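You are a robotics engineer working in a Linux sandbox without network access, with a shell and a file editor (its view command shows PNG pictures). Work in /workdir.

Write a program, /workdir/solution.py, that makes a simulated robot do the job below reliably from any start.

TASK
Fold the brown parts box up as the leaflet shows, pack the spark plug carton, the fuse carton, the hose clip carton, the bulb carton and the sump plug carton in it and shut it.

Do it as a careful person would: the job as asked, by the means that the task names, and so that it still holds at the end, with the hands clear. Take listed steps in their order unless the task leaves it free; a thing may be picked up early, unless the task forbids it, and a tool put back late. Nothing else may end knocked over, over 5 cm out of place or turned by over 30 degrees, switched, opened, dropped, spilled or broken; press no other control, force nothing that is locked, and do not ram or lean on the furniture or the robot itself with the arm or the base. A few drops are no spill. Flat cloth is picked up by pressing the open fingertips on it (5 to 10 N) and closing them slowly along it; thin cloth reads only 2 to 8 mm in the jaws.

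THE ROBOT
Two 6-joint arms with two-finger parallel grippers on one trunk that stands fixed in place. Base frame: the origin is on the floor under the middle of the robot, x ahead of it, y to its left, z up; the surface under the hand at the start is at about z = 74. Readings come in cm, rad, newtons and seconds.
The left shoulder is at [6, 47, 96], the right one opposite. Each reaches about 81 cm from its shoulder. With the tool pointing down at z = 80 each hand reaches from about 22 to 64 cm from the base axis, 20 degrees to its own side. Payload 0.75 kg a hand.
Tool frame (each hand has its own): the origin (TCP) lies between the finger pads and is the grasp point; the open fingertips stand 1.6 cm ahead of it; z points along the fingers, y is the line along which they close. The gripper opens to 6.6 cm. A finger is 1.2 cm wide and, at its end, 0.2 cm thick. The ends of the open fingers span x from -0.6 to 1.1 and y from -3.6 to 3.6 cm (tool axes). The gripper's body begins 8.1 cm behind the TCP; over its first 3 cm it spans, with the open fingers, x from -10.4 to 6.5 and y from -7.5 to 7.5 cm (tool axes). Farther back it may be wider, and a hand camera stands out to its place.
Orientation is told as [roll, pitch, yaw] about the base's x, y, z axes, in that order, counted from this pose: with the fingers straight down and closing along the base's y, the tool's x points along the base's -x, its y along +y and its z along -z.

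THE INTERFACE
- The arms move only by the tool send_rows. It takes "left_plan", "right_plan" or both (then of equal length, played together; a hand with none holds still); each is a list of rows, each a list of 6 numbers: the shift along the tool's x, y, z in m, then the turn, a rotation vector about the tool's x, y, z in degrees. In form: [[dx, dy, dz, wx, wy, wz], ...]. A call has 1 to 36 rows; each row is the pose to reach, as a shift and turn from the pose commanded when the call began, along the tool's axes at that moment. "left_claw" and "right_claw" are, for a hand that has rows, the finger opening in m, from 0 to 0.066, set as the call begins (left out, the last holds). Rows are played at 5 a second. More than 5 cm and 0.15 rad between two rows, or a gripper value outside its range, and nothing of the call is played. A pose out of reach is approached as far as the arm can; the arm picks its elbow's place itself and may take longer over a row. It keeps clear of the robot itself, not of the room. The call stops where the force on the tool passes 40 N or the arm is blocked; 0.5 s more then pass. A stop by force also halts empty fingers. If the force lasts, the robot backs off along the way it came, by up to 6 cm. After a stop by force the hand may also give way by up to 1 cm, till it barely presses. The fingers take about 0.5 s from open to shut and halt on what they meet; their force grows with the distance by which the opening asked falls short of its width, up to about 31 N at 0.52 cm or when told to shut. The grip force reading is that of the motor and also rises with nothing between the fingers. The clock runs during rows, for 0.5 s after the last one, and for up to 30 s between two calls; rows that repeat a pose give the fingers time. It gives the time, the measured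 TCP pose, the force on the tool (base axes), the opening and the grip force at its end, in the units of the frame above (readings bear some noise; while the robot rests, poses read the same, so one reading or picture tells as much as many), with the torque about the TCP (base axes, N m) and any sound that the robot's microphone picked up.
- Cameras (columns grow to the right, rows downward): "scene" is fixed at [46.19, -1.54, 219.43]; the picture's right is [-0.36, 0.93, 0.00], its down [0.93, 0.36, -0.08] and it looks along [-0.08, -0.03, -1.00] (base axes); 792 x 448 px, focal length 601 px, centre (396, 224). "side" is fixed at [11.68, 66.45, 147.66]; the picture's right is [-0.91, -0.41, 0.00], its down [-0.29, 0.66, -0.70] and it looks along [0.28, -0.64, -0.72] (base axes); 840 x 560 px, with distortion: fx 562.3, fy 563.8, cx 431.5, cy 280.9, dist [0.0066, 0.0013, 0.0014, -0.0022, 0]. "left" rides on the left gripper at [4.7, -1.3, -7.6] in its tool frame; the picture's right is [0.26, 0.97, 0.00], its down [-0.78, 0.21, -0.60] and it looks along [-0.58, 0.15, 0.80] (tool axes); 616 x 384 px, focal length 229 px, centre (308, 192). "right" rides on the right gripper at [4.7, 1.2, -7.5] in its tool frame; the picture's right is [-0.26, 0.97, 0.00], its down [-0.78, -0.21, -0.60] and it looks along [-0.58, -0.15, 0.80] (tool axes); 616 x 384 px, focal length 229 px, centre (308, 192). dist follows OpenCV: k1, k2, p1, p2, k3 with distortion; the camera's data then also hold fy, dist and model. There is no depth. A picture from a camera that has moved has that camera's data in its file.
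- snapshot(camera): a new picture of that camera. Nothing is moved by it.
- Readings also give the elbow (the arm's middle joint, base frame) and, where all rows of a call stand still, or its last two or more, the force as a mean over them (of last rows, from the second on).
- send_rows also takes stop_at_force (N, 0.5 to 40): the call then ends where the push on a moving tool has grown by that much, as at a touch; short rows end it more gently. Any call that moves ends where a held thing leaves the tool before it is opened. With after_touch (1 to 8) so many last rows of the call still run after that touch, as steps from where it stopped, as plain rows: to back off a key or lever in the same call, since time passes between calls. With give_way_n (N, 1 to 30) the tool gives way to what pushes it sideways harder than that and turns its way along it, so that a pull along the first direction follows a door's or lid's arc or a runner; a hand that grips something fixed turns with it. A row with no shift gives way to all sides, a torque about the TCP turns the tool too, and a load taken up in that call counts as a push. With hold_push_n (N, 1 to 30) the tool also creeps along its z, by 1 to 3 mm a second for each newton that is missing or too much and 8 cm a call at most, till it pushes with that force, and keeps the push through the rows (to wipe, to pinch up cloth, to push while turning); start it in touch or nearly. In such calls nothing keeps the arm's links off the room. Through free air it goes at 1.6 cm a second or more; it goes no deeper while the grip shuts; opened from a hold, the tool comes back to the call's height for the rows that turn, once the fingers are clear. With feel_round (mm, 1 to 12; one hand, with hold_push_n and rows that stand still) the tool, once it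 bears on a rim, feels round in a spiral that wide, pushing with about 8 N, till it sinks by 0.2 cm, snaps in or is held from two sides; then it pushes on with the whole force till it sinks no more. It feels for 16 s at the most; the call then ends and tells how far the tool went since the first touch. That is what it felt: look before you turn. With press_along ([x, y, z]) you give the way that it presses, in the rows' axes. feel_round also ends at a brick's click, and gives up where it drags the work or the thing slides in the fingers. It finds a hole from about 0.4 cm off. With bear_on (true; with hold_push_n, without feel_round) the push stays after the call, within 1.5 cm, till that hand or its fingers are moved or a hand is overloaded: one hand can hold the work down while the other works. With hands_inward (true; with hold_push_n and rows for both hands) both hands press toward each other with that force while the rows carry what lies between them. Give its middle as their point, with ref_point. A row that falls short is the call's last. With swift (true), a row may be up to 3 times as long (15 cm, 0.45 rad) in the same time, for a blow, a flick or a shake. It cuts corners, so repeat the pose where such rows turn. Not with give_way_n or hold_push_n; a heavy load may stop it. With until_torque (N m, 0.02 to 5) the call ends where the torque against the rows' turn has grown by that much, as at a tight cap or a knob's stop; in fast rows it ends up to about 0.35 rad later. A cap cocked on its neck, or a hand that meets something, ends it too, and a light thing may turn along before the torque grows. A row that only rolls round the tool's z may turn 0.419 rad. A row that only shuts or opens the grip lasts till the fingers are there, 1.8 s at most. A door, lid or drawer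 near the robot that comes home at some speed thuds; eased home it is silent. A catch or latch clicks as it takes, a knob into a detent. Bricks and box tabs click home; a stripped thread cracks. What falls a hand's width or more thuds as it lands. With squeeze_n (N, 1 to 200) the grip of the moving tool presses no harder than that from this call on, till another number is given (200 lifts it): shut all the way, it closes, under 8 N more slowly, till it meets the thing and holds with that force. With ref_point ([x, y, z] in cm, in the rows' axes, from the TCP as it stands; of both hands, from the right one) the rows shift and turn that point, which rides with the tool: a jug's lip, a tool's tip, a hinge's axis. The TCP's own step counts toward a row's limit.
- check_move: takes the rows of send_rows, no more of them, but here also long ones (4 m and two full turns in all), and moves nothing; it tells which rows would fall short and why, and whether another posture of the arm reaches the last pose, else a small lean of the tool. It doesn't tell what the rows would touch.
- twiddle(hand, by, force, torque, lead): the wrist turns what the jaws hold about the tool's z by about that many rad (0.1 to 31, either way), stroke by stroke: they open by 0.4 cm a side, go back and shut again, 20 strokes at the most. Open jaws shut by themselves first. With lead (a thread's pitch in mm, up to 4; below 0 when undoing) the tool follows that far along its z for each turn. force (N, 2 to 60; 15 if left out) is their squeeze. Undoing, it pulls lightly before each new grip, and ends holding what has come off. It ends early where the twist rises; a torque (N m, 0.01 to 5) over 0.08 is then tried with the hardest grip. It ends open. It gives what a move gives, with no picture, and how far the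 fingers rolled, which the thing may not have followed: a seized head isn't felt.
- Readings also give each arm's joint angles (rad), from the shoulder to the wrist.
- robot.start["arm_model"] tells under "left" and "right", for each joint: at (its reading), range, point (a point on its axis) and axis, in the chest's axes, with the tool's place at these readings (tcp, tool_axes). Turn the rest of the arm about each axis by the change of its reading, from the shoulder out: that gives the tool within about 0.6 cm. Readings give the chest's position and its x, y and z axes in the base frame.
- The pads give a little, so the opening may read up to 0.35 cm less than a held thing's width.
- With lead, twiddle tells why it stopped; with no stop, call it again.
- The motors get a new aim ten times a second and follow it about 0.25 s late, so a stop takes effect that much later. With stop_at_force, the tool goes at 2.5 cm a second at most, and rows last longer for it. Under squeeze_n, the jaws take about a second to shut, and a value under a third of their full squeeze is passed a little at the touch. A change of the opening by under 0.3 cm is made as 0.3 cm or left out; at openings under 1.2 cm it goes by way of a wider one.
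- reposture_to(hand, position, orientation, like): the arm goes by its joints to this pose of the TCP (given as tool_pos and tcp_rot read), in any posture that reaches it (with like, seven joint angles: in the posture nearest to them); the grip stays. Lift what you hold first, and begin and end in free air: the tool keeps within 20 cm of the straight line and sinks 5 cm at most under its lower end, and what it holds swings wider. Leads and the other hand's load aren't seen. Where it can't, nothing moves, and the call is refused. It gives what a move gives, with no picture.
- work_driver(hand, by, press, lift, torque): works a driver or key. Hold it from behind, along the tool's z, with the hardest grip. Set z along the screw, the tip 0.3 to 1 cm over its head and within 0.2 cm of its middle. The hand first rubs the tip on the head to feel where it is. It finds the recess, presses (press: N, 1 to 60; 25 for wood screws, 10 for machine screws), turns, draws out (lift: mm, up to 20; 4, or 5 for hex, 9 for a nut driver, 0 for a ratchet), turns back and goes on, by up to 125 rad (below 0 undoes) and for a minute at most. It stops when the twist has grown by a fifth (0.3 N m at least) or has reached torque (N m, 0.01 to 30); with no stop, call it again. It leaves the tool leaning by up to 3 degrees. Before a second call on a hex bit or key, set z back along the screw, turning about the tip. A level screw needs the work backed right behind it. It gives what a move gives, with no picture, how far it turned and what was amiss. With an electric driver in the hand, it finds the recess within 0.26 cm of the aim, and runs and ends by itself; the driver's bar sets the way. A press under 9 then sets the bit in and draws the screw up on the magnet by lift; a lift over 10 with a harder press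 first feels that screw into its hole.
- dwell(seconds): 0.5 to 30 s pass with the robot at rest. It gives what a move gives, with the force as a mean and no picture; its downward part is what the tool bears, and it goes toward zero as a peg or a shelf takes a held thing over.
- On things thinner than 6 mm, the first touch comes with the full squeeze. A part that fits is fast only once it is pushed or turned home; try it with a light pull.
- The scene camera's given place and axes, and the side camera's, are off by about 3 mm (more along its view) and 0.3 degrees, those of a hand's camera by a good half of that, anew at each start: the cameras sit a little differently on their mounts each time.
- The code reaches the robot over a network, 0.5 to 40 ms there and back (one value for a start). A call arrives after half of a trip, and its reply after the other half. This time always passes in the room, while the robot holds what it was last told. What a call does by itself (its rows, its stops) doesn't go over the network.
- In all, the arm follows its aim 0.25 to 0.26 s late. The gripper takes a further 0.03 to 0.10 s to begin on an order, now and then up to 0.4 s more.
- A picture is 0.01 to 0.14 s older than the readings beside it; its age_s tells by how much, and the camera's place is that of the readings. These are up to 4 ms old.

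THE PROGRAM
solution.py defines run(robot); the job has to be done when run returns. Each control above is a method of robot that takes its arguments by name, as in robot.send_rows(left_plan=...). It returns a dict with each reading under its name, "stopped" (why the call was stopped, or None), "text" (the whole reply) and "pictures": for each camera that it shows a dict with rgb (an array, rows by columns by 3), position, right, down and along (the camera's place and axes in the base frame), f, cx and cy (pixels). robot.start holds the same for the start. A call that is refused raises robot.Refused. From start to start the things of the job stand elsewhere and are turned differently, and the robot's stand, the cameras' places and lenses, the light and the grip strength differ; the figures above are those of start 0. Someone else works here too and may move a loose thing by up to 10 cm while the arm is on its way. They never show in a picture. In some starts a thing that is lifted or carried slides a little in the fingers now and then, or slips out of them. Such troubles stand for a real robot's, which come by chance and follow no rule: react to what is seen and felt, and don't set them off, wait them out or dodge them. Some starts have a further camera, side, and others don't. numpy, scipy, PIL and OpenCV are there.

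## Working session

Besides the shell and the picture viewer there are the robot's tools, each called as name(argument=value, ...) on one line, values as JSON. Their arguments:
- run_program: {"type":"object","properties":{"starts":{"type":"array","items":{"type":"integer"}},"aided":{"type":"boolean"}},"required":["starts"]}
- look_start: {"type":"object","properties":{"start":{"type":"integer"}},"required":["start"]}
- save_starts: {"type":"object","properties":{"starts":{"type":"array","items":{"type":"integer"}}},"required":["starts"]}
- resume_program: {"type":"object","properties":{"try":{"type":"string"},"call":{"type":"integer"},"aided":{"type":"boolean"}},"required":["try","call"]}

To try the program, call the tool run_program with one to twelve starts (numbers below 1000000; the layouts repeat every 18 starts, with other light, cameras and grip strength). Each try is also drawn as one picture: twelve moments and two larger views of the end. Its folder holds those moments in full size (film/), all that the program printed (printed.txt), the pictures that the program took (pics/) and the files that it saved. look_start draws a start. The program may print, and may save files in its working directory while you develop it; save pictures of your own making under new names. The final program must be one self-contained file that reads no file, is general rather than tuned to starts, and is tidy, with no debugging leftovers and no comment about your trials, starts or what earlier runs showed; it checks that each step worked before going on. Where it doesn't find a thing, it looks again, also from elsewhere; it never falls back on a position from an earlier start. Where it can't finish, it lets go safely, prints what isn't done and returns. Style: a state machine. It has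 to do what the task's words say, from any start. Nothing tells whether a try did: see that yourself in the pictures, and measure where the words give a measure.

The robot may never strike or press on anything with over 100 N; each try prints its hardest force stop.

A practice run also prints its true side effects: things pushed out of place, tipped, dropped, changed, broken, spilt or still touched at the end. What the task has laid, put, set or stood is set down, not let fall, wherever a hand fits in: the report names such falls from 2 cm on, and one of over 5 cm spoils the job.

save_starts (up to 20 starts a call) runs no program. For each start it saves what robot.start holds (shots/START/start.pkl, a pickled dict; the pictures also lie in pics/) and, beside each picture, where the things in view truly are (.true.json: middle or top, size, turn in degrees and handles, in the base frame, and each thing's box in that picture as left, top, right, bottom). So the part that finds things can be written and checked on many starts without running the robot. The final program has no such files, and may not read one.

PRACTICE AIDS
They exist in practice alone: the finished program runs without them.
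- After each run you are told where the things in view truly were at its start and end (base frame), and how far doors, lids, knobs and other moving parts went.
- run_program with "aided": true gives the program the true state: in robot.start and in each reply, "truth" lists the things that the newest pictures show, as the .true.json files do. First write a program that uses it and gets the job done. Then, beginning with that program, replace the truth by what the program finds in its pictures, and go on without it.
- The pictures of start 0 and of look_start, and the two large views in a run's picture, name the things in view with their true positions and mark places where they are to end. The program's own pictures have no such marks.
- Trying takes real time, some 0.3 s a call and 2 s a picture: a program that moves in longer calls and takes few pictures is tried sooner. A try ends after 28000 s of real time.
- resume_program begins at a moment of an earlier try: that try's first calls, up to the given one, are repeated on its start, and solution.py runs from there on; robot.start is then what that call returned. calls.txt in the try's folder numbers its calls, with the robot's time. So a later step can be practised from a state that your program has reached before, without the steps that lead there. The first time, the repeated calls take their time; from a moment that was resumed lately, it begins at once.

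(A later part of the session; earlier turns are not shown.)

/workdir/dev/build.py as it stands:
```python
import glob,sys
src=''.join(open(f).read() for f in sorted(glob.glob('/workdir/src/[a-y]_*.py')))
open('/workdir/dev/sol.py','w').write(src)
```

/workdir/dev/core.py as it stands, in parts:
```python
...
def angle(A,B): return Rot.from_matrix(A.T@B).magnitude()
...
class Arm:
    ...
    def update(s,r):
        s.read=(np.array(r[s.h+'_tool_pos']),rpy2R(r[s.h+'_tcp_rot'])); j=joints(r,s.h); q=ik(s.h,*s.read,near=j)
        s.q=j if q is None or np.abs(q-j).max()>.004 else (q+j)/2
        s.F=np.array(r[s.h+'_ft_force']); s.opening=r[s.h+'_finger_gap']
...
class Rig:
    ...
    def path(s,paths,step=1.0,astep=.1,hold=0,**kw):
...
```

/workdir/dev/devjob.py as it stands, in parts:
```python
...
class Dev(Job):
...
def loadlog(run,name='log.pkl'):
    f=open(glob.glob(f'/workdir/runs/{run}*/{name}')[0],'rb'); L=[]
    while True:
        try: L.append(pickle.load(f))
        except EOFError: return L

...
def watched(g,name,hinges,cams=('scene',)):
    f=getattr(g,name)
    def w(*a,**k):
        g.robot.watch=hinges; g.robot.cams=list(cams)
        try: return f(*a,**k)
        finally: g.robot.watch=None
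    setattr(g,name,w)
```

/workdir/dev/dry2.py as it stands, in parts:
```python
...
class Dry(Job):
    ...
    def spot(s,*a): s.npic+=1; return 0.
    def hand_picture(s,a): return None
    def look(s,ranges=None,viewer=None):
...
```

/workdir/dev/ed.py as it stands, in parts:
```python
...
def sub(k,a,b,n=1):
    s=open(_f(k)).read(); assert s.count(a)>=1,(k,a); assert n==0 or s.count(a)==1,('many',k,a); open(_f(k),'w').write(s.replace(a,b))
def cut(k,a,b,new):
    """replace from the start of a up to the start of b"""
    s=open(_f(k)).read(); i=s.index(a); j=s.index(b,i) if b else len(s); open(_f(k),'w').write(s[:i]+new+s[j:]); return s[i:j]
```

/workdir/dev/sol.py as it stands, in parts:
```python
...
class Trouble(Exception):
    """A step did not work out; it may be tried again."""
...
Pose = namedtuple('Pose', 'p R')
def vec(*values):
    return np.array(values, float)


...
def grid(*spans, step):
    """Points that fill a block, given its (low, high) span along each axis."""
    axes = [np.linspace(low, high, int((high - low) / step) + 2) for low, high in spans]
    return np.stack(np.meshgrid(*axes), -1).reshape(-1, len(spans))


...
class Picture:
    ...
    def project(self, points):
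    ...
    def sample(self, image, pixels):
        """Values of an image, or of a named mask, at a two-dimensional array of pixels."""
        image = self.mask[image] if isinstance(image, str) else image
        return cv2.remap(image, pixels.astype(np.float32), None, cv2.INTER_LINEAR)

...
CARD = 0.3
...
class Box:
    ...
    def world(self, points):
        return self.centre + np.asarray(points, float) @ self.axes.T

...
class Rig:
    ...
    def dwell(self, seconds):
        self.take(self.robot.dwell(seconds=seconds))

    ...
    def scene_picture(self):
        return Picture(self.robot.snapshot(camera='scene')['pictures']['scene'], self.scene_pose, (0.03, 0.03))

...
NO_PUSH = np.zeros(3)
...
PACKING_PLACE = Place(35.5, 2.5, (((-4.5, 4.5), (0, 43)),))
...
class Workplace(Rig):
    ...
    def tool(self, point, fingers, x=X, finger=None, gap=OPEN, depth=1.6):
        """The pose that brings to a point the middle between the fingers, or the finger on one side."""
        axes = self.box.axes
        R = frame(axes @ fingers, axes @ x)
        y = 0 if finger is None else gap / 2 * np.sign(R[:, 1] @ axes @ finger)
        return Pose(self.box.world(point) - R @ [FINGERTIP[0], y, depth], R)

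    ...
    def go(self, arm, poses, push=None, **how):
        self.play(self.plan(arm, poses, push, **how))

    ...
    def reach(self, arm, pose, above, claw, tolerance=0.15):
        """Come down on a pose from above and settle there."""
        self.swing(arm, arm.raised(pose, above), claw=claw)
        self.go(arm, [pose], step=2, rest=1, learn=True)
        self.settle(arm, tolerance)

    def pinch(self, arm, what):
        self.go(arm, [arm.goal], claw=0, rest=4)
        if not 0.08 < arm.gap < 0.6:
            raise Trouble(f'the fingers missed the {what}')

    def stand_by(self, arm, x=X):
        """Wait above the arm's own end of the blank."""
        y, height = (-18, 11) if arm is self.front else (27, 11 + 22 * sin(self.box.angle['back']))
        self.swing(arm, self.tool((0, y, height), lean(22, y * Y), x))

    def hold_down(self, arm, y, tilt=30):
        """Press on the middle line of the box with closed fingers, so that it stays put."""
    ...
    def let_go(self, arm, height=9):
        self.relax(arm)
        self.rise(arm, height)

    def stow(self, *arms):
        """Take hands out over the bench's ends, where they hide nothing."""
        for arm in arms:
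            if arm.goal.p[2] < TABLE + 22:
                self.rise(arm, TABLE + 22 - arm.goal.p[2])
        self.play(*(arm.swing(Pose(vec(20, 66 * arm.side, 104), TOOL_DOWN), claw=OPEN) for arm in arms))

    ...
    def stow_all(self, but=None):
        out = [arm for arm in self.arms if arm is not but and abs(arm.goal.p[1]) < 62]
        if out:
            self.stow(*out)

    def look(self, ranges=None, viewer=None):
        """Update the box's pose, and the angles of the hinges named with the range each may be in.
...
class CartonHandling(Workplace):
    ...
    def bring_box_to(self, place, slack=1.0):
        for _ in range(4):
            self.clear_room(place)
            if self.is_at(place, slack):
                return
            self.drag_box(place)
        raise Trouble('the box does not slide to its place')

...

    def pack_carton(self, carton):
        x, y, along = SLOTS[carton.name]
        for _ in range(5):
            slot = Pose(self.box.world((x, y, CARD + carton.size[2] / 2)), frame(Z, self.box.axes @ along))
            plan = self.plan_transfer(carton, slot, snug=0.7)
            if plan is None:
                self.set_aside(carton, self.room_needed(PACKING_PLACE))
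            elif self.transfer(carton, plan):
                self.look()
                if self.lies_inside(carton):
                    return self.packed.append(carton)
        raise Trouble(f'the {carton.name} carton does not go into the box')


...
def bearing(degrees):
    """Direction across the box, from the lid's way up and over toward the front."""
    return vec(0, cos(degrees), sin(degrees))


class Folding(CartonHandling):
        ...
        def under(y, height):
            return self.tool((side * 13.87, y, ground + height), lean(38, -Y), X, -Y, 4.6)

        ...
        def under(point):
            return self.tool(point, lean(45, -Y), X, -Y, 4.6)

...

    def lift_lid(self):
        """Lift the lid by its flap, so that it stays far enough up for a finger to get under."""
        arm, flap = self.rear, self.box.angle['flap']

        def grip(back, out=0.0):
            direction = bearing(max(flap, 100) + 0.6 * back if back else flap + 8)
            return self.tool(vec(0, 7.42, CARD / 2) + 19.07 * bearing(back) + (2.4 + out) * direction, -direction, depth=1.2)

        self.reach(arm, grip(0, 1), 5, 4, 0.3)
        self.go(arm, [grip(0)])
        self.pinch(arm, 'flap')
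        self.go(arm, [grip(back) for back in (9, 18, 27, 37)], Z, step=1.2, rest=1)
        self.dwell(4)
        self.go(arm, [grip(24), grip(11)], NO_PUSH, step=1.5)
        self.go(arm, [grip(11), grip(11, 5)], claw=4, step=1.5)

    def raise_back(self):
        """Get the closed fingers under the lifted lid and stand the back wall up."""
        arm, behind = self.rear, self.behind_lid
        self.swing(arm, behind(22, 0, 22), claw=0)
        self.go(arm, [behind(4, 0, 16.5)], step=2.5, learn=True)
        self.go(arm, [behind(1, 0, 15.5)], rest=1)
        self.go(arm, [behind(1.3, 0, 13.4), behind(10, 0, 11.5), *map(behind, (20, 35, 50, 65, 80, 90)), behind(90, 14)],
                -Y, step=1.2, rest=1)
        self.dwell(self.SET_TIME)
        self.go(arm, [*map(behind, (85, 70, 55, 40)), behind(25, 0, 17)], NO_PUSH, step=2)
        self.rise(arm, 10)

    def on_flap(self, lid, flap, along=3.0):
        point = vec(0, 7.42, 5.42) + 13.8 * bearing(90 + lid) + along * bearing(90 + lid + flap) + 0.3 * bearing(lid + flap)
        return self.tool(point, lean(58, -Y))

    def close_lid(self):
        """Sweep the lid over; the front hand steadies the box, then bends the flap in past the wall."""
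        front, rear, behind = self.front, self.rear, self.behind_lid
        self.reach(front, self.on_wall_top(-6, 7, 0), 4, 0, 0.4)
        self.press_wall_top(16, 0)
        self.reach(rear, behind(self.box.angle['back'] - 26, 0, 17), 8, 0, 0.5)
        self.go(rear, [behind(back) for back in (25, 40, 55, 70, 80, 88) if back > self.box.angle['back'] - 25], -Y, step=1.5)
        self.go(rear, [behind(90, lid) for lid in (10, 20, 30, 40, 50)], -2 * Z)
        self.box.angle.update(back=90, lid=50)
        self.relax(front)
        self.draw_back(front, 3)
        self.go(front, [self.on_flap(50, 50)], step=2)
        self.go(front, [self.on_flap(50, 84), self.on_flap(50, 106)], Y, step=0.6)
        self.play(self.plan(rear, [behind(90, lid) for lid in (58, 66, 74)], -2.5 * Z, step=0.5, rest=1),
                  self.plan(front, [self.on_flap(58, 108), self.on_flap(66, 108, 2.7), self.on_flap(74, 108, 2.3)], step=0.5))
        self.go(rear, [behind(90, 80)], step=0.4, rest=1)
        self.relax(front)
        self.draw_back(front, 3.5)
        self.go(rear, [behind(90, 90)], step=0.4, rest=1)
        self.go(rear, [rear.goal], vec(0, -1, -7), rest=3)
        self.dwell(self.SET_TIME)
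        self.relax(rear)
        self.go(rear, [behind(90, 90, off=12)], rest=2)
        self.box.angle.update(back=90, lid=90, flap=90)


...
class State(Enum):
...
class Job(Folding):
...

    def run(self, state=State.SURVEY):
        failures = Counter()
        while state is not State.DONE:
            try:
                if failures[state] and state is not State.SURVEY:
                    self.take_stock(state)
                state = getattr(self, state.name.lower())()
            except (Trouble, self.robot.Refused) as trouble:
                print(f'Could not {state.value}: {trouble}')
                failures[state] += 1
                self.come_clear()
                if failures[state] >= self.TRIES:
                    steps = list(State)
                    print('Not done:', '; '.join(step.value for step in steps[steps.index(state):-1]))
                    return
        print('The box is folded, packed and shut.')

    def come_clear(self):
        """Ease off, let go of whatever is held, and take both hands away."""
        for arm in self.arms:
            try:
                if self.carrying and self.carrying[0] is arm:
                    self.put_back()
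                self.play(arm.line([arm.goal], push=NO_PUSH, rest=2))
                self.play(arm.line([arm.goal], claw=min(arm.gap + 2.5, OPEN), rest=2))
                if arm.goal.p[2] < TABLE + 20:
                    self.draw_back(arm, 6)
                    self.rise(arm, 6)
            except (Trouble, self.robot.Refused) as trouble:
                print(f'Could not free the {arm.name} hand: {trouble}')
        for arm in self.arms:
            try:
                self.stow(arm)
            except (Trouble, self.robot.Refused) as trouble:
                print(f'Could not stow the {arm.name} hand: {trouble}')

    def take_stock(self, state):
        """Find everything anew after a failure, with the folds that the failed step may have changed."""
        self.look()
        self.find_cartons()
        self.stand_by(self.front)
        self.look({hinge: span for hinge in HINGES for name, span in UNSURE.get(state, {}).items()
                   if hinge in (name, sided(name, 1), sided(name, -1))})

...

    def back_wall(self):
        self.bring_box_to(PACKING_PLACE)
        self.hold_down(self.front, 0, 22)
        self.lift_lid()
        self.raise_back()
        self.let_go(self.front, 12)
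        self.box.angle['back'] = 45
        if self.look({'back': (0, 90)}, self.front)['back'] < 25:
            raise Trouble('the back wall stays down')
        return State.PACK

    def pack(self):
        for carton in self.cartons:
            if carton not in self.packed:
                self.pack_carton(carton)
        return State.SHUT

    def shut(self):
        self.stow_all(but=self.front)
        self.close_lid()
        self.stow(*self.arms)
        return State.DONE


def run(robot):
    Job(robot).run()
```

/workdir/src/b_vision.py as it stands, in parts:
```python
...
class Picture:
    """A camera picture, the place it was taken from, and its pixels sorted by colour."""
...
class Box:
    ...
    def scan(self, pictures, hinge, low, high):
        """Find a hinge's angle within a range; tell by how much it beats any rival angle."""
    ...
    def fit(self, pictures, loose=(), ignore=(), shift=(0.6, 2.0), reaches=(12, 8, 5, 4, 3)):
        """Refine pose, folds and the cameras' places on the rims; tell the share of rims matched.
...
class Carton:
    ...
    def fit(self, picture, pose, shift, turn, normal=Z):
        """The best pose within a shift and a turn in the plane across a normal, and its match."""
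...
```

```bash
cd /workdir; sed -n 1,330p src/b_vision.py
```

```text
# ---------------------------------------------------------------- pictures

class Picture:
    """A camera picture, the place it was taken from, and its pixels sorted by colour."""

    def __init__(self, data, pose=None, slack=(0.15, 0.4)):
        self.data = data
        axes = np.column_stack([data['right'], data['down'], data['along']])
        self.pose = pose or Pose(vec(*data['position']), Rotation.from_matrix(axes).as_matrix())
        self.slack = slack  # how far off that place may be, in cm and degrees
        rgb = cv2.GaussianBlur(data['rgb'].astype(np.float32), (0, 0), 0.6)
        self.red_over_blue = rgb[..., 0] - rgb[..., 2]
        self.warmth = self.red_over_blue / (rgb.sum(2) + 40)
        self.light = np.log(rgb.mean(2) + 8)
        red, green, blue = np.moveaxis(np.log(rgb + 8), 2, 0)
        u, v = red - green, blue - green
        table = (u < -0.17) & (u > -0.7) & (abs(v + 0.2 * (u + 0.35)) < 0.13)
        card = (u > 0.07) & (u < 0.45) & (v < -0.14) & (v > -0.7) & (v < -0.9 * u)
        usual = np.median(self.light[table | card]) if (table | card).any() else 5.0
        black = (self.light < usual - 0.6) & (abs(u) < 0.28) & (abs(v) < 0.28)
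        hand = cv2.morphologyEx(black.astype(np.uint8), cv2.MORPH_OPEN, np.ones((7, 7)))
        masks = {'table': table & (hand == 0), 'card': card & (hand == 0),
                 'clear': cv2.dilate(hand, np.ones((7, 7))) == 0,
                 'green': (u < -0.3) & (v < -0.18), 'red': (u > 0.55) & (v > -0.35),
                 'yellow': (v < -0.75) & (u < 0.38), 'blue': (v > 0.3) & (u < -0.2),
                 'white': (abs(u) < 0.12) & (abs(v) < 0.13) & (self.light > usual + 0.1)}
        self.mask = {name: mask.astype(np.float32) for name, mask in masks.items()}

    def project(self, points):
        seen = (points - self.pose.p) @ self.pose.R
        depth = np.maximum(seen[..., 2], 0.5)
        x, y = seen[..., 0] / depth, seen[..., 1] / depth
        data = self.data
        if 'dist' in data:
            k1, k2, p1, p2, k3 = data['dist']
            r = x * x + y * y
            gain = 1 + r * (k1 + r * (k2 + r * k3))
            x, y = (x * gain + 2 * p1 * x * y + p2 * (r + 2 * x * x),
                    y * gain + p1 * (r + 2 * y * y) + 2 * p2 * x * y)
        pixels = np.stack([x * data['f'] + data['cx'], y * data.get('fy', data['f']) + data['cy']], -1)
        return np.where(seen[..., 2:] > 1.5, pixels - 0.5, -1e3)

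    def sample(self, image, pixels):
        """Values of an image, or of a named mask, at a two-dimensional array of pixels."""
        image = self.mask[image] if isinstance(image, str) else image
        return cv2.remap(image, pixels.astype(np.float32), None, cv2.INTER_LINEAR)

    def from_above(self, image, height=0.0):
        """The picture laid out on the map of the table."""
        return self.sample(image, self.project(MAP_POINTS + Z * height))

    def edges(self, pixels, normals, reach):
        """Offsets along the normals, and there the steps from card to table and in brightness."""
        offsets = np.arange(-reach - 4, reach + 4.1, 0.5)
        line = pixels[:, None] + normals[:, None] * offsets[:, None]

        def profile(image):
            values = self.sample(image, line)
            return lambda shift: values[:, 8 + shift:len(offsets) - 8 + shift]

        warmth, colour, light, clear = map(profile, (self.warmth, self.red_over_blue, self.light, 'clear'))
        to_table = (warmth(-6) > 0.09) & (np.minimum(warmth(4), warmth(7)) < -0.035)
        return (offsets[8:-8], to_table * (colour(-2) - colour(2)) / 16,
                abs(light(-2) - light(2)) * (clear(0) > 0.99) / 0.16)


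MAP_CELL = 0.5
MAP_X, MAP_Y = np.arange(0, 90, MAP_CELL), np.arange(-80, 80, MAP_CELL)
MAP_POINTS = np.stack(np.broadcast_arrays(MAP_X[:, None], MAP_Y, TABLE), -1)


def map_index(points):
    cells = np.round((points[..., :2] - [MAP_X[0], MAP_Y[0]]) / MAP_CELL).astype(int)
    return cells[..., 0].clip(0, len(MAP_X) - 1), cells[..., 1].clip(0, len(MAP_Y) - 1)


def disc(radius):
    size = 2 * round(radius / MAP_CELL) + 1
    return cv2.getStructuringElement(cv2.MORPH_ELLIPSE, (size, size))


def around(point, radius):
    return np.linalg.norm(MAP_POINTS[..., :2] - point[:2], axis=2) < radius


def bench_maps(picture):
    """Maps of the bench top in front of the leaflet, and of the leaflet that leans at its far edge."""
    table = cv2.morphologyEx((picture.from_above('table') > 0.5).astype(np.uint8), cv2.MORPH_OPEN, disc(1.5))
    outlines, _ = cv2.findContours(table, cv2.RETR_EXTERNAL, cv2.CHAIN_APPROX_SIMPLE)
    pieces = [outline for outline in outlines if cv2.contourArea(outline) * MAP_CELL ** 2 > 150]
    if not pieces:
        raise Trouble('the bench top is not in view')
    top = cv2.fillConvexPoly(np.zeros_like(table), cv2.convexHull(np.vstack(pieces)), 1)
    paper = (picture.from_above('white') > 0.5) & (MAP_X > 52)[:, None] & (abs(MAP_Y) < 46)
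    leaflet = cv2.morphologyEx(paper.astype(np.uint8), cv2.MORPH_CLOSE, disc(0.5))
    _, labels, sizes, _ = cv2.connectedComponentsWithStats(leaflet)
    large = np.flatnonzero(sizes[1:, cv2.CC_STAT_AREA] * MAP_CELL ** 2 > 60) + 1
    leaflet = np.maximum.accumulate(np.isin(labels, large), 0)
    return (top > 0) & ~leaflet, leaflet


def fingertip_pixels(pictures, expected):
    """Where the open fingers' tip corners show in a hand camera's pictures."""
    light = np.max([picture.light for picture in pictures], 0)
    found = []
    for side, pixel in zip((-1, 1), expected):
        patch = cv2.getRectSubPix(light, (33, 33), tuple(map(float, pixel)))
        patch = np.exp(cv2.resize(patch, (165, 165), interpolation=cv2.INTER_CUBIC))
        finger, ground = np.percentile(patch, (6, 65))
        rows, columns = np.nonzero(patch < finger + 0.4 * (ground - finger))
        tip = np.argmax(-side * 0.5 * columns - 0.87 * rows)
        found.append(pixel + (vec(columns[tip], rows[tip]) - 82) / 5)
    return np.array(found)


# ---------------------------------------------------------------- the box

CARD = 0.3
Panel = namedtuple('Panel', 'parent pivot axis outline')


def blank_panels():
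    """The flat blank in the box frame: x along the front wall, y from the front toward the lid."""
    def mirrored(corners):
        return [(-x, y) for x, y in reversed(corners)]

    def panel(parent, pivot, axis, corners):
        return Panel(parent, vec(*pivot, CARD / 2), axis, np.array(corners))

    panels = {}
    for name, parent, hinge, corners in (
            ('floor', None, 0, [(10.17, -7.42), (10.17, 7.42)]),
            ('front', 'floor', -7.42, [(10.2, -12.72), (10.2, -7.42)]),
            ('top', 'front', -12.72, [(9.85, -13.4), (9.85, -12.72)]),
            ('inner', 'top', -13.4, [(9.62, -18.57), (9.85, -13.4)]),
            ('back', 'floor', 7.42, [(10.2, 7.42), (10.2, 12.69)]),
            ('lid', 'back', 12.69, [(9.75, 12.69), (9.75, 26.49)]),
            ('flap', 'lid', 26.49, [(9.2, 26.49), (8.05, 31.0)])):
        panels[name] = panel(parent, (0, hinge), np.sign(hinge) * X, corners + mirrored(corners))
    wall = [(10.17, -7.09), (15.48, -7.09), (15.48, 7.09), (10.17, 7.09)]
    ear = [(10.48, 7.09), (15.27, 7.09), (15.27, 11.15), (14.25, 13.08), (10.48, 13.08)]
    front_ear = [(x, -y) for x, y in reversed(ear)]
    wing = [(9.69, 13.25), (10.64, 13.5), (11.3, 13.95), (12.19, 14.85), (13.3, 16.5),
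            (14.2, 18.2), (14.2, 24.15), (9.69, 25.95)]
    for side in (1, -1):
        for part, parent, pivot, axis, corners in (
                ('side', 'floor', (side * 10.17, 0), -side * Y, wall),
                ('front ear', sided('side', side), (0, -7.09), -X, front_ear),
                ('back ear', sided('side', side), (0, 7.09), X, ear),
                ('wing', 'lid', (side * 9.69, 0), -side * Y, wing)):
            panels[sided(part, side)] = panel(parent, pivot, axis, corners if side > 0 else mirrored(corners))
    return panels


def sided(part, side):
    return ('near ' if side > 0 else 'far ') + part


def carried_by(hinge, name):
    return name is not None and (name == hinge or carried_by(hinge, PANELS[name].parent))


def rim_samples():
    """Points along the rims of both faces: panel, point, direction, face, and whether it is a cut."""
    samples = []
    for number, (name, panel) in enumerate(PANELS.items()):
        hinges = [each for other, each in PANELS.items() if name in (other, each.parent) and each.parent]
        for a, b in zip(panel.outline, np.roll(panel.outline, -1, 0)):
            count = int(np.linalg.norm(b - a) / 0.5)
            for x, y in (a + (b - a) * (k + 0.5) / count for k in range(count)):
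                cut = all(abs(np.cross(vec(x, y, 0) - each.pivot, each.axis)[2]) > 0.01 for each in hinges)
                if not (name == 'inner' and y < -18.5 and 3.6 < abs(x) < 7.6):  # the tabs stand out there
                    samples += [(number, (x, y, CARD * (0.5 + 0.35 * face)), (*unit(b - a), 0), face, cut)
                                for face in (-1, 1)]
    return [np.array(column) for column in zip(*samples)]


def half_planes(outline):
    along = unit(np.roll(outline, -1, 0) - outline)
    out = np.column_stack([along[:, 1], -along[:, 0]])
    return np.resize(np.column_stack([out, -dot(out, outline)]), (8, 3))


PANELS = blank_panels()
HINGES = list(PANELS)[1:]
CARRIES = np.array([[carried_by(hinge, name) for hinge in HINGES] for name in PANELS])
RIM_PANEL, RIM_POINT, RIM_ALONG, RIM_FACE, RIM_CUT = rim_samples()
BOUNDS = np.array([half_planes(panel.outline) for panel in PANELS.values()])
Contour = namedtuple('Contour', 'panel point pixel normal free')


class Box:
    """Where the box lies and how far its hinges are folded.

    The box frame is mirrored if need be, so that its x always points to the robot.
    """

    def __init__(self, centre, yaw):
        self.centre, self.yaw = centre, yaw
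        self.mirror = -1 if math.cos(yaw) > 0 else 1
        self.angle = dict.fromkeys(HINGES, 0.0)

    @property
    def axes(self):
        return rot(Z * self.yaw) * [self.mirror, 1, 1]

    def world(self, points):
        return self.centre + np.asarray(points, float) @ self.axes.T

    def local(self, points):
        return (points - self.centre) @ self.axes

    def frames(self):
        """Turns and shifts that take each panel from the flat blank into the room."""
        frames = {'floor': (self.axes, self.centre)}
        for name in HINGES:
            panel = PANELS[name]
            (R, t), fold = frames[panel.parent], rot(panel.axis * math.radians(self.angle[name]))
            frames[name] = R @ fold, t + R @ (panel.pivot - fold @ panel.pivot)
        return [np.array(column) for column in zip(*frames.values())]

    def surface(self):
        """Points all over the card."""
        flat = grid((-15.4, 15.4), (-18.5, 30.9), step=0.4)
        within = (BOUNDS @ np.column_stack([flat, np.ones(len(flat))]).T).max(1) <= 0
        flat = np.column_stack([flat, np.full(len(flat), CARD / 2)])
        return np.vstack([flat[inside] @ R.T + t for inside, R, t in zip(within, *self.frames())])

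    def shadow(self, eye):
        """The panels' outlines as they fall on the table when seen from a point."""
        for panel, R, t in zip(PANELS.values(), *self.frames()):
            rays = np.insert(panel.outline, 2, CARD / 2, 1) @ R.T + t - eye
            yield eye + rays * (TABLE - eye[2]) / rays[:, 2:]

    def contour(self, picture):
        """The rims that show against the room (free) or against card well behind them."""
        (R, t), eye = self.frames(), picture.pose.p
        point = np.einsum('nij,nj->ni', R[RIM_PANEL], RIM_POINT) + t[RIM_PANEL]
        along, face = np.einsum('nij,nj->ni', R[RIM_PANEL], RIM_ALONG), R[RIM_PANEL, :, 2]
        out, face, view = np.cross(along, face) * self.mirror, face * RIM_FACE[:, None], unit(eye - point)
        across = unit(np.cross(along, view))
        across *= np.sign(dot(across, face + out))[:, None]
        face_seen, cut_seen = dot(view, face) > 0, dot(view, out) > 0
        cut_width = CARD * dot(view, out) * picture.data['f'] / np.linalg.norm(eye - point, axis=1)
        ridge = face_seen & RIM_CUT & (cut_width > 2.5) & (point[:, 2] > TABLE + 1)
        shown = (ridge | (face_seen != cut_seen)) & (picture.sample('clear', picture.project(point)[None])[0] > 0)
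        panel, point, along, across, ridge = (each[shown] for each in (RIM_PANEL, point, along, across, ridge))
        origin = np.einsum('pji,pj->pi', R, eye - t)[:, None]

        def depth_behind(targets):
            rays = (targets - eye) @ R
            with np.errstate(all='ignore'):
                ratio = (CARD / 2 - origin[..., 2]) / rays[..., 2]
                spot = origin + rays * ratio[..., None]
                spot[..., 2] = 1
                hit = (ratio > 0) & ((spot @ BOUNDS.transpose(0, 2, 1)).max(2) <= 0)
            hit[panel, np.arange(len(panel))] = False
            return (np.where(hit, ratio, np.inf).min(0) - 1) * np.linalg.norm(targets - eye, axis=1)

        behind = np.minimum(depth_behind(point + 0.2 * across), depth_behind(point + 0.38 * across))
        keep = (depth_behind(point) > -0.6) & ((behind > 1.2) | ridge)
        pixel = picture.project(point)
        normal = unit(picture.project(point + 0.05 * along) - pixel)[:, ::-1] * [1, -1]
        normal *= np.sign(dot(normal, picture.project(point + 0.05 * across) - pixel))[:, None]
        return Contour(panel[keep], point[keep], pixel[keep], normal[keep], (np.isinf(behind) & ~ridge)[keep])

    def search(self, picture, yaws):
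        """Find the box anywhere on the table, by its silhouette at its present folds."""
        seen = picture.from_above('card') - picture.from_above('table')
        outlines = [points[:, :2] - self.centre[:2] for points in self.shadow(picture.pose.p)]
        radius, best = 72, (0,)
        seen = np.pad(seen, radius)
        allowed = (abs(MAP_X - 42) < 22)[:, None] & (abs(MAP_Y) < 32)
        for yaw in yaws:
            shape = np.zeros((2 * radius + 1,) * 2, np.float32)
            for outline in outlines:
                cells = outline @ rot(Z * (yaw - self.yaw))[:2, :2].T / MAP_CELL + radius
                cv2.fillConvexPoly(shape, np.round(cells[:, ::-1]).astype(np.int32), 1)
            shape = 2 * shape - cv2.dilate(shape, disc(3))
            score = cv2.matchTemplate(seen, shape, cv2.TM_CCORR) * allowed / abs(shape).sum()
            best = max(best, (score.max(), yaw, score.argmax()))
        if best[0] < 0.45:
            return False
        self.centre, self.yaw = MAP_POINTS.reshape(-1, 3)[best[2]].copy(), best[1]
        return True

    def evidence(self, pictures):
        """How well the pictures bear out the present pose and folds, in rim samples."""
        total = 0.0
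        for picture in pictures:
            rim = self.contour(picture)
            if len(rim.pixel):
                _, to_table, shade = picture.edges(rim.pixel, rim.normal, 1.5)
                inside = picture.sample('table', (rim.pixel - 3 * rim.normal)[None])[0]
                outside = picture.sample('card', (rim.pixel + 3 * rim.normal)[None])[0]
                edge = np.maximum(to_table, shade).max(1).clip(0, 1)
                total += np.sum(edge - 0.4 - inside - 0.6 * outside * rim.free)
        return total

    def scan(self, pictures, hinge, low, high):
        """Find a hinge's angle within a range; tell by how much it beats any rival angle."""
        angles = np.arange(low, high + 1, 3.0)
        guess, scores = self.angle[hinge], []
        for self.angle[hinge] in angles:
            scores.append(self.evidence(pictures) - 0.02 * abs(self.angle[hinge] - guess))
        self.angle[hinge] = best = angles[np.argmax(scores)]
        return max(scores) - np.max(scores, where=abs(angles - best) > 14, initial=min(scores))

    def fit(self, pictures, loose=(), ignore=(), shift=(0.6, 2.0), reaches=(12, 8, 5, 4, 3)):
        """Refine pose, folds and the cameras' places on the rims; tell the share of rims matched.

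        The loose hinges may turn freely; what the ignored ones carry is left out.
        """
        leeway = np.concatenate(
            [[shift[0], shift[0], math.radians(shift[1])],
             [math.radians(8 if hinge in loose else 1.5 if self.angle[hinge] else 0.05) for hinge in HINGES]]
            + [np.repeat([each.slack[0], math.radians(each.slack[1])], 3) for each in pictures])
        used = ~CARRIES[:, [HINGES.index(hinge) for hinge in ignore]].any(1)
        moved, first = np.zeros(len(leeway)), 3 + len(HINGES)
        for reach in reaches:
            rows, errors, weights, count = [np.zeros((0, len(leeway)))], [[]], [[]], 0
            for k, picture in enumerate(pictures):
                rim = self.contour(picture)
                rim = Contour(*(column[used[rim.panel]] for column in rim))
                if len(rim.pixel):
                    error, weight = rim_offsets(picture, rim, reach)
                    own, camera = self.slopes(picture, rim)
                    rows.append(np.zeros((len(error), len(leeway))))
                    rows[-1][:, :first], rows[-1][:, first + 6 * k:first + 6 * k + 6] = own, camera
                    errors.append(error)
```

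```bash
cd /workdir/dev; python dry2.py 0 0 7 2>&1 | tail -20; ls ../runs/065_start0 ../runs/065_start0/film; cat ed.py
```

```text
start 0
   front_wall t 117 apart 1.8 low 1.5 plat 6.0 leaf 49.9 q1 1.15 cart 5.6 
        low front_wall:1788 latch_front:1553 row 1/4
The box is folded, packed and shut.
  t 960 calls 487 pics 114 cpu 19 ['spark plug:l:0.0', 'fuse:l:0.4', 'hose clip:l:0.1', 'bulb:r:0.5', 'spark plug:l:1.5', 'fuse:l:2.4', 'hose clip:l:1.0', 'bulb:r:1.3', 'sump plug:r:1.4']
start 7
   front_wall t 117 apart 1.8 low 1.5 plat 6.0 leaf 49.9 q1 1.15 cart 5.1 
        low front_wall:1788 latch_front:1553 row 1/4
The box is folded, packed and shut.
  t 935 calls 471 pics 112 cpu 17 ['fuse:l:0.4', 'bulb:r:0.1', 'sump plug:r:0.2', 'spark plug:l:4.6', 'fuse:l:3.0', 'hose clip:l:1.4', 'bulb:r:1.1', 'sump plug:r:1.5']
../runs/065_start0:
calls.txt
film
film.png
log.pkl
out.txt
pics
printed.txt
solution.py
states.pkl
trace.txt
watch.pkl

../runs/065_start0/film:
00_0s.png
01_412s.png
02_668s.png
03_933s.png
04_969s.png
05_1115s.png
06_1163s.png
07_1174s.png
08_1187s.png
09_1196s.png
10_1207s.png
11_1221s.png
import glob
def _f(k): return glob.glob(f'/workdir/src/{k}_*.py')[0]
def sub(k,a,b,n=1):
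    s=open(_f(k)).read(); assert s.count(a)>=1,(k,a); assert n==0 or s.count(a)==1,('many',k,a); open(_f(k),'w').write(s.replace(a,b))
def cut(k,a,b,new):
    """replace from the start of a up to the start of b"""
    s=open(_f(k)).read(); i=s.index(a); j=s.index(b,i) if b else len(s); open(_f(k),'w').write(s[:i]+new+s[j:]); return s[i:j]
```

```bash
cd /workdir/dev; cat > t_shut.py <<'E'
from devjob import *
for run in ('065_start0','065_start1','065_start2','065_start4','065_start5','065_start9'):
    L=loadlog(run); W=[w for w in loadlog(run,'watch.pkl') if w['cam']=='scene' and w['tag']=='close_lid']
    last=[l for l in L if l['cam']=='scene'][-1]
    for name,data in (('open',last['pic']),('shut',W[-1]['pic'])):
        box=copy.deepcopy(last['box']); box.angle.update(back=90,lid=90,flap=90)
        p=Picture(data,Pose(*last['pose']),(0.03,0.03)); r={'back':(30,96),'lid':(0,96)}
        f=box.fit([p],ignore=r); lead=[box.scan([p],h,*s) for h,s in r.items()]; g=box.fit([p],loose=r,reaches=(5,4,3))
        print(run,name,'%.2f %.2f'%(f,g),np.array(lead),box.angle['back'],box.angle['lid'],box.centre-last['box'].centre)
E
python t_shut.py; sed -n 330,375p ../src/b_vision.py
```

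```text
065_start0 open 0.88 0.74 [29.18  9.68] 91.14757498707546 89.46860568970955 [-0.    0.11  0.  ]
065_start0 shut 0.86 0.89 [95.97  7.76] 87.88117557643584 91.3937306514391 [0.15 0.13 0.  ]
065_start1 open 0.87 0.78 [54.78 76.61] 91.14541726808932 83.0490001567818 [0.01 0.07 0.  ]
065_start1 shut 0.88 0.78 [126.1    3.84] 87.70786900249134 6.8560922694034785 [ 0.14 -0.15  0.  ]
065_start2 open 0.74 0.74 [31.66 20.22] 87.1687372670987 84.14574050734312 [0.05 0.16 0.  ]
065_start2 shut 0.82 0.82 [79.06 10.32] 83.84117591029676 90.42531865869083 [0.3  0.43 0.  ]
065_start4 open 0.77 0.69 [17.59 10.32] 91.95924386672036 87.72152342602097 [ 0.03 -0.03  0.  ]
065_start4 shut 0.85 0.90 [104.97  10.63] 87.50327116304405 78.49264227651719 [ 0.   -0.02  0.  ]
065_start5 open 0.89 0.82 [32.79 30.39] 81.69265633019457 88.9492630669834 [-0.    0.03  0.  ]
065_start5 shut 0.90 0.91 [47.24  8.39] 87.9311086540006 86.01720327839767 [ 0.08 -0.06  0.  ]
065_start9 open 0.68 0.61 [22.99 15.85] 86.02884885334409 86.13079759990201 [ 0.04 -0.1   0.  ]
065_start9 shut 0.86 0.82 [60.05 40.04] 88.74904616268005 90.54177638743353 [ 0.07 -0.12  0.  ]
                    errors.append(error)
                    weights.append(weight)
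                    count += len(error)
            slope, error, weight = np.vstack(rows), np.concatenate(errors), np.concatenate(weights)
            step, scale = np.zeros(len(leeway)), max(0.7, reach / 6)
            for _ in range(4):
                trust = weight / (scale ** 2 + (error - slope @ step) ** 2) / 4
                step = np.linalg.solve(slope.T @ (slope * trust[:, None]) + np.diag(leeway ** -2),
                                       slope.T @ (trust * error) - moved / leeway ** 2)
            moved += step
            self.centre, self.yaw = self.centre + vec(*step[:2], 0), self.yaw + step[2]
            for hinge, change in zip(HINGES, np.degrees(step[3:first])):
                self.angle[hinge] += change if hinge in loose or self.angle[hinge] else 0
            for picture, change in zip(pictures, step[first:].reshape(-1, 6)):
                picture.pose = Pose(picture.pose.p + change[:3], rot(change[3:]) @ picture.pose.R)
        return np.sum((weight > 0) & (abs(error - slope @ step) < 1.5)) / (count + 20)

    def slopes(self, picture, rim):
        """How each rim sample moves across its edge with pose and folds, and with the camera."""
        pull = np.stack([dot(picture.project(rim.point + 0.01 * axis) - rim.pixel, rim.normal) / 0.01
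                         for axis in (X, Y, Z)], 1)
        R, t = self.frames()
        columns = [pull[:, 0], pull[:, 1], np.cross(rim.point - self.centre, pull)[:, 2]]
        for k, hinge in enumerate(HINGES):
            pivot, axis = R[k + 1] @ PANELS[hinge].pivot + t[k + 1], R[k + 1] @ PANELS[hinge].axis
            columns.append(np.cross(rim.point - pivot, pull) @ axis * self.mirror * CARRIES[rim.panel, k])
        return np.column_stack(columns), -np.hstack([pull, np.cross(rim.point - picture.pose.p, pull)])


def rim_offsets(picture, rim, reach):
    """How far, in pixels, the picture's edges lie from the model's rims, and their weights."""
    offsets, to_table, shade = picture.edges(rim.pixel, rim.normal, reach)
    edge = np.where(rim.free[:, None], to_table, shade * (reach <= 5))
    peaks = (edge > 0.5) & (edge >= np.roll(edge, 1, 1)) & (edge >= np.roll(edge, -1, 1))
    best = np.argmax(peaks * np.sqrt(abs(edge)) * np.exp(-(offsets / reach) ** 2), 1)[:, None]
    around = np.take_along_axis(edge, (best + np.arange(-2, 3)).clip(0, len(offsets) - 1), 1).clip(0) ** 2
    error = offsets[best[:, 0]] + 0.5 * (around @ np.arange(-2, 3)) / (around.sum(1) + 1e-9)
    return error, peaks.any(1) * np.where(rim.free, 1.0, 0.3)


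# ---------------------------------------------------------------- the cartons

CARTONS = {'spark plug': ('green', (9.0, 2.3, 2.3)), 'fuse': ('red', (7.0, 2.8, 2.0)),
           'hose clip': ('white', (6.5, 3.4, 2.4)), 'bulb': ('yellow', (6.0, 3.4, 2.2)),
           'sump plug': ('blue', (5.5, 4.0, 2.2))}
```

```bash
cd /workdir/dev; cat > e1.py <<'E'
from ed import *
cut('g','    def run(self, state','    def come_clear','''    def run(self, state=State.SURVEY):
        failures = Counter()
        troubled = False
        while state is not State.DONE:
            try:
                if troubled and state is not State.SURVEY:
                    self.take_stock(state)
                state, troubled = getattr(self, state.name.lower())(), False
            except (Trouble, self.robot.Refused) as trouble:
                print(f'Could not {state.value}: {trouble}')
                troubled = True
                failures[state, len(self.packed)] += 1
                self.come_clear()
                if failures[state, len(self.packed)] >= self.TRIES:
                    steps = list(State)
                    print('Not done:', '; '.join(step.value for step in steps[steps.index(state):-1]))
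                    return
        print('The box is folded, packed and shut.')

''')
cut('g','    def back_wall','    def pack(','''    def back_wall(self):
        self.bring_box_to(PACKING_PLACE)
        if self.box.angle['back'] < 25:
            self.hold_down(self.front, 0, 22)
            self.lift_lid()
            self.raise_back()
            self.let_go(self.front, 12)
            self.box.angle['back'] = 45
            if self.look({'back': (0, 90)}, self.front)['back'] < 25:
                raise Trouble('the back wall stays down')
        return State.PACK

''')
cut('g','    def shut(','def run(robot)','''    def shut(self):
        self.stow_all(but=self.front)
        self.close_lid()
        self.stow(self.rear)
        self.stand_by(self.front)
        if self.cartons_show() or self.look({'lid': (60, 96)}, self.front)['lid'] < 78:
            raise Trouble('the lid does not stay shut')
        self.stow(self.front)
        return State.DONE


''')
sub('e','''    def pack_carton(''','''    def cartons_show(self):
        """Whether the cartons' colours can be seen from above inside the box."""
        picture = self.scene_picture()
        pixels = picture.project(self.box.world(grid((-8, 8), (-4.5, 5.5), (2.5, 2.6), step=0.5)))[None]
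        return sum(picture.sample(colour, pixels).mean() for colour in ('green', 'red', 'blue')) > 0.03

    def pack_carton(''')
cut('f','    def lift_lid','    def raise_back','''    def lift_lid(self):
        """Lift the lid by its flap, so that it stays far enough up for a finger to get under."""
        arm, flap, first = self.rear, self.box.angle['flap'], self.box.angle['back']

        def grip(back, out=0.0):
            direction = bearing(flap + 8 + first if back == first else max(flap, 100) + 0.6 * back)
            point = vec(0, 7.42, CARD / 2) + 19.07 * bearing(back) + (2.4 + out) * direction
            return self.tool(point, -direction, depth=1.2)

        self.reach(arm, grip(first, 1), 5, 4, 0.3)
        self.go(arm, [grip(first)])
        self.pinch(arm, 'flap')
        self.go(arm, [grip(back) for back in (9, 18, 27, 37) if back > first], Z, step=1.2, rest=1)
        self.dwell(4)
        self.go(arm, [grip(24), grip(11)], NO_PUSH, step=1.5)
        self.go(arm, [grip(11), grip(11, 5)], claw=4, step=1.5)

''')
sub('f','''[self.on_flap(50, 84), self.on_flap(50, 106)]''','''[self.on_flap(50, 84), self.on_flap(50, 109)]''')
sub('f','''[self.on_flap(58, 108), self.on_flap(66, 108, 2.7), self.on_flap(74, 108, 2.3)]''','''[self.on_flap(58, 111), self.on_flap(66, 111, 2.7), self.on_flap(74, 110, 2.3)]''')
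E
python e1.py; python build.py; grep -n "def grid" -A8 sol.py; python - <<'E'
import sys; sys.path.insert(0,'/workdir/dev')
from devjob import *
for run in ('065_start0','065_start1','065_start2','065_start4','065_start5','065_start9'):
    L=loadlog(run); W=[w for w in loadlog(run,'watch.pkl') if w['cam']=='scene' and w['tag']=='close_lid']
    last=[l for l in L if l['cam']=='scene'][-1]
    for name,data in (('open',last['pic']),('shut',W[-1]['pic'])):
        box=last['box']; p=Picture(data,Pose(*last['pose']),(0.03,0.03))
        pixels = p.project(box.world(grid((-8, 8), (-4.5, 5.5), (2.5, 2.6), step=0.5)))[None]
        print(run,name,[round(float(p.sample(c,pixels).mean()),3) for c in ('green','red','blue','yellow','white','card')], last['box'].angle['back'])
    print([ (l['tag'],round(l['box'].angle['back'],1)) for l in L if 'back_wall' in l['tag']][-6:])
E
```

```text
82:def grid(*spans, step):
83-    """Points that fill a block, given its (low, high) span along each axis."""
84-    axes = [np.linspace(low, high, int((high - low) / step) + 2) for low, high in spans]
85-    return np.stack(np.meshgrid(*axes), -1).reshape(-1, len(spans))
86-
87-
88-# ---------------------------------------------------------------- pictures
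89-
90-class Picture:
065_start0 open [0.055, 0.032, 0.001, 0.046, 0.146, 0.163] 41.63990934551365
065_start0 shut [0.0, 0.0, 0.0, 0.0, 0.0, 0.414] 41.63990934551365
[('back_wall/hold_down', 0.0), ('back_wall/hold_down', 0.0), ('back_wall/hold_down', 0.0), ('back_wall', 45), ('back_wall', 45), ('back_wall', 45)]
065_start1 open [0.0, 0.034, 0.002, 0.0, 0.007, 0.088] 42.563402040563425
065_start1 shut [0.0, 0.0, 0.0, 0.0, 0.0, 0.713] 42.563402040563425
[('back_wall/hold_down', 0.0), ('back_wall/hold_down', 0.0), ('back_wall/hold_down', 0.0), ('back_wall', 45), ('back_wall', 45), ('back_wall', 45)]
065_start2 open [0.0, 0.0, 0.0, 0.056, 0.074, 0.106] 42.830561729769975
065_start2 shut [0.0, 0.0, 0.0, 0.0, 0.0, 0.609] 42.830561729769975
[('back_wall/hold_down', 0.0), ('back_wall/hold_down', 0.0), ('back_wall/hold_down', 0.0), ('back_wall', 45), ('back_wall', 45), ('back_wall', 45)]
065_start4 open [0.076, 0.023, 0.005, 0.02, 0.125, 0.189] 42.29778262015755
065_start4 shut [0.0, 0.0, 0.0, 0.0, 0.0, 0.265] 42.29778262015755
[('back_wall/hold_down', 0.0), ('back_wall/hold_down', 0.0), ('back_wall/hold_down', 0.0), ('back_wall', 45), ('back_wall', 45), ('back_wall', 45)]
065_start5 open [0.055, 0.073, 0.045, 0.003, 0.073, 0.135] 43.099003236085125
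065_start5 shut [0.0, 0.0, 0.0, 0.0, 0.0, 0.759] 43.099003236085125
[('back_wall/hold_down', 0.0), ('back_wall/hold_down', 0.0), ('back_wall/hold_down', 0.0), ('back_wall', 45), ('back_wall', 45), ('back_wall', 45)]
065_start9 open [0.072, 0.068, 0.084, 0.083, 0.146, 0.249] 42.39526852928867
065_start9 shut [0.0, 0.0, 0.0, 0.0, 0.0, 0.671] 42.39526852928867
[('back_wall/hold_down', 0.0), ('back_wall/hold_down', 0.0), ('back_wall/hold_down', 0.0), ('back_wall', 45), ('back_wall', 45), ('back_wall', 45)]
```

```bash
cd /workdir/dev; cat > e1.py <<'E'
from ed import *
cut('g','    def shut(','def run(robot)','''    def shut(self):
        self.stow_all(but=self.front)
        self.close_lid()
        self.stand_by(self.front)
        lid = self.look({'lid': (60, 96)}, self.front)['lid']
        self.stow(*self.arms)
        if lid < 78 or self.cartons_show():
            raise Trouble('the lid does not stay shut')
        return State.DONE


''')
sub('e','''> 0.03

    def pack_carton''','''> 0.02

    def pack_carton''')
E
python e1.py; python build.py; sed -i 's/    def hand_picture(s,a): return None/    def hand_picture(s,a): return None\n    def cartons_show(s): return False/' dry2.py; python dry2.py 0 0 7 2>&1 | tail -20
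cat > ../solution.py <<'E'
import sys; sys.path.insert(0,'/workdir/dev')
from devjob import *
@practice
def run(g):
    H=['front','top','inner','near front ear','far front ear']
    for n in ('clamp_front','latch_front'): watched(g,n,H,['scene','left','right'])
    g.run()
E
```

```text
start 0
   front_wall t 117 apart 1.8 low 1.5 plat 6.0 leaf 49.9 q1 1.15 cart 5.6 
        low front_wall:1797 latch_front:1559 row 1/4
The box is folded, packed and shut.
  t 962 calls 488 pics 117 cpu 18 ['spark plug:l:0.0', 'fuse:l:0.4', 'hose clip:l:0.1', 'bulb:r:0.5', 'spark plug:l:1.5', 'fuse:l:2.4', 'hose clip:l:1.0', 'bulb:r:1.3', 'sump plug:r:1.4']
start 7
   front_wall t 117 apart 1.8 low 1.5 plat 6.0 leaf 49.9 q1 1.15 cart 5.1 
        low front_wall:1797 latch_front:1559 row 1/4
The box is folded, packed and shut.
  t 937 calls 472 pics 115 cpu 17 ['fuse:l:0.4', 'bulb:r:0.1', 'sump plug:r:0.2', 'spark plug:l:4.6', 'fuse:l:3.0', 'hose clip:l:1.4', 'bulb:r:1.1', 'sump plug:r:1.5']
```

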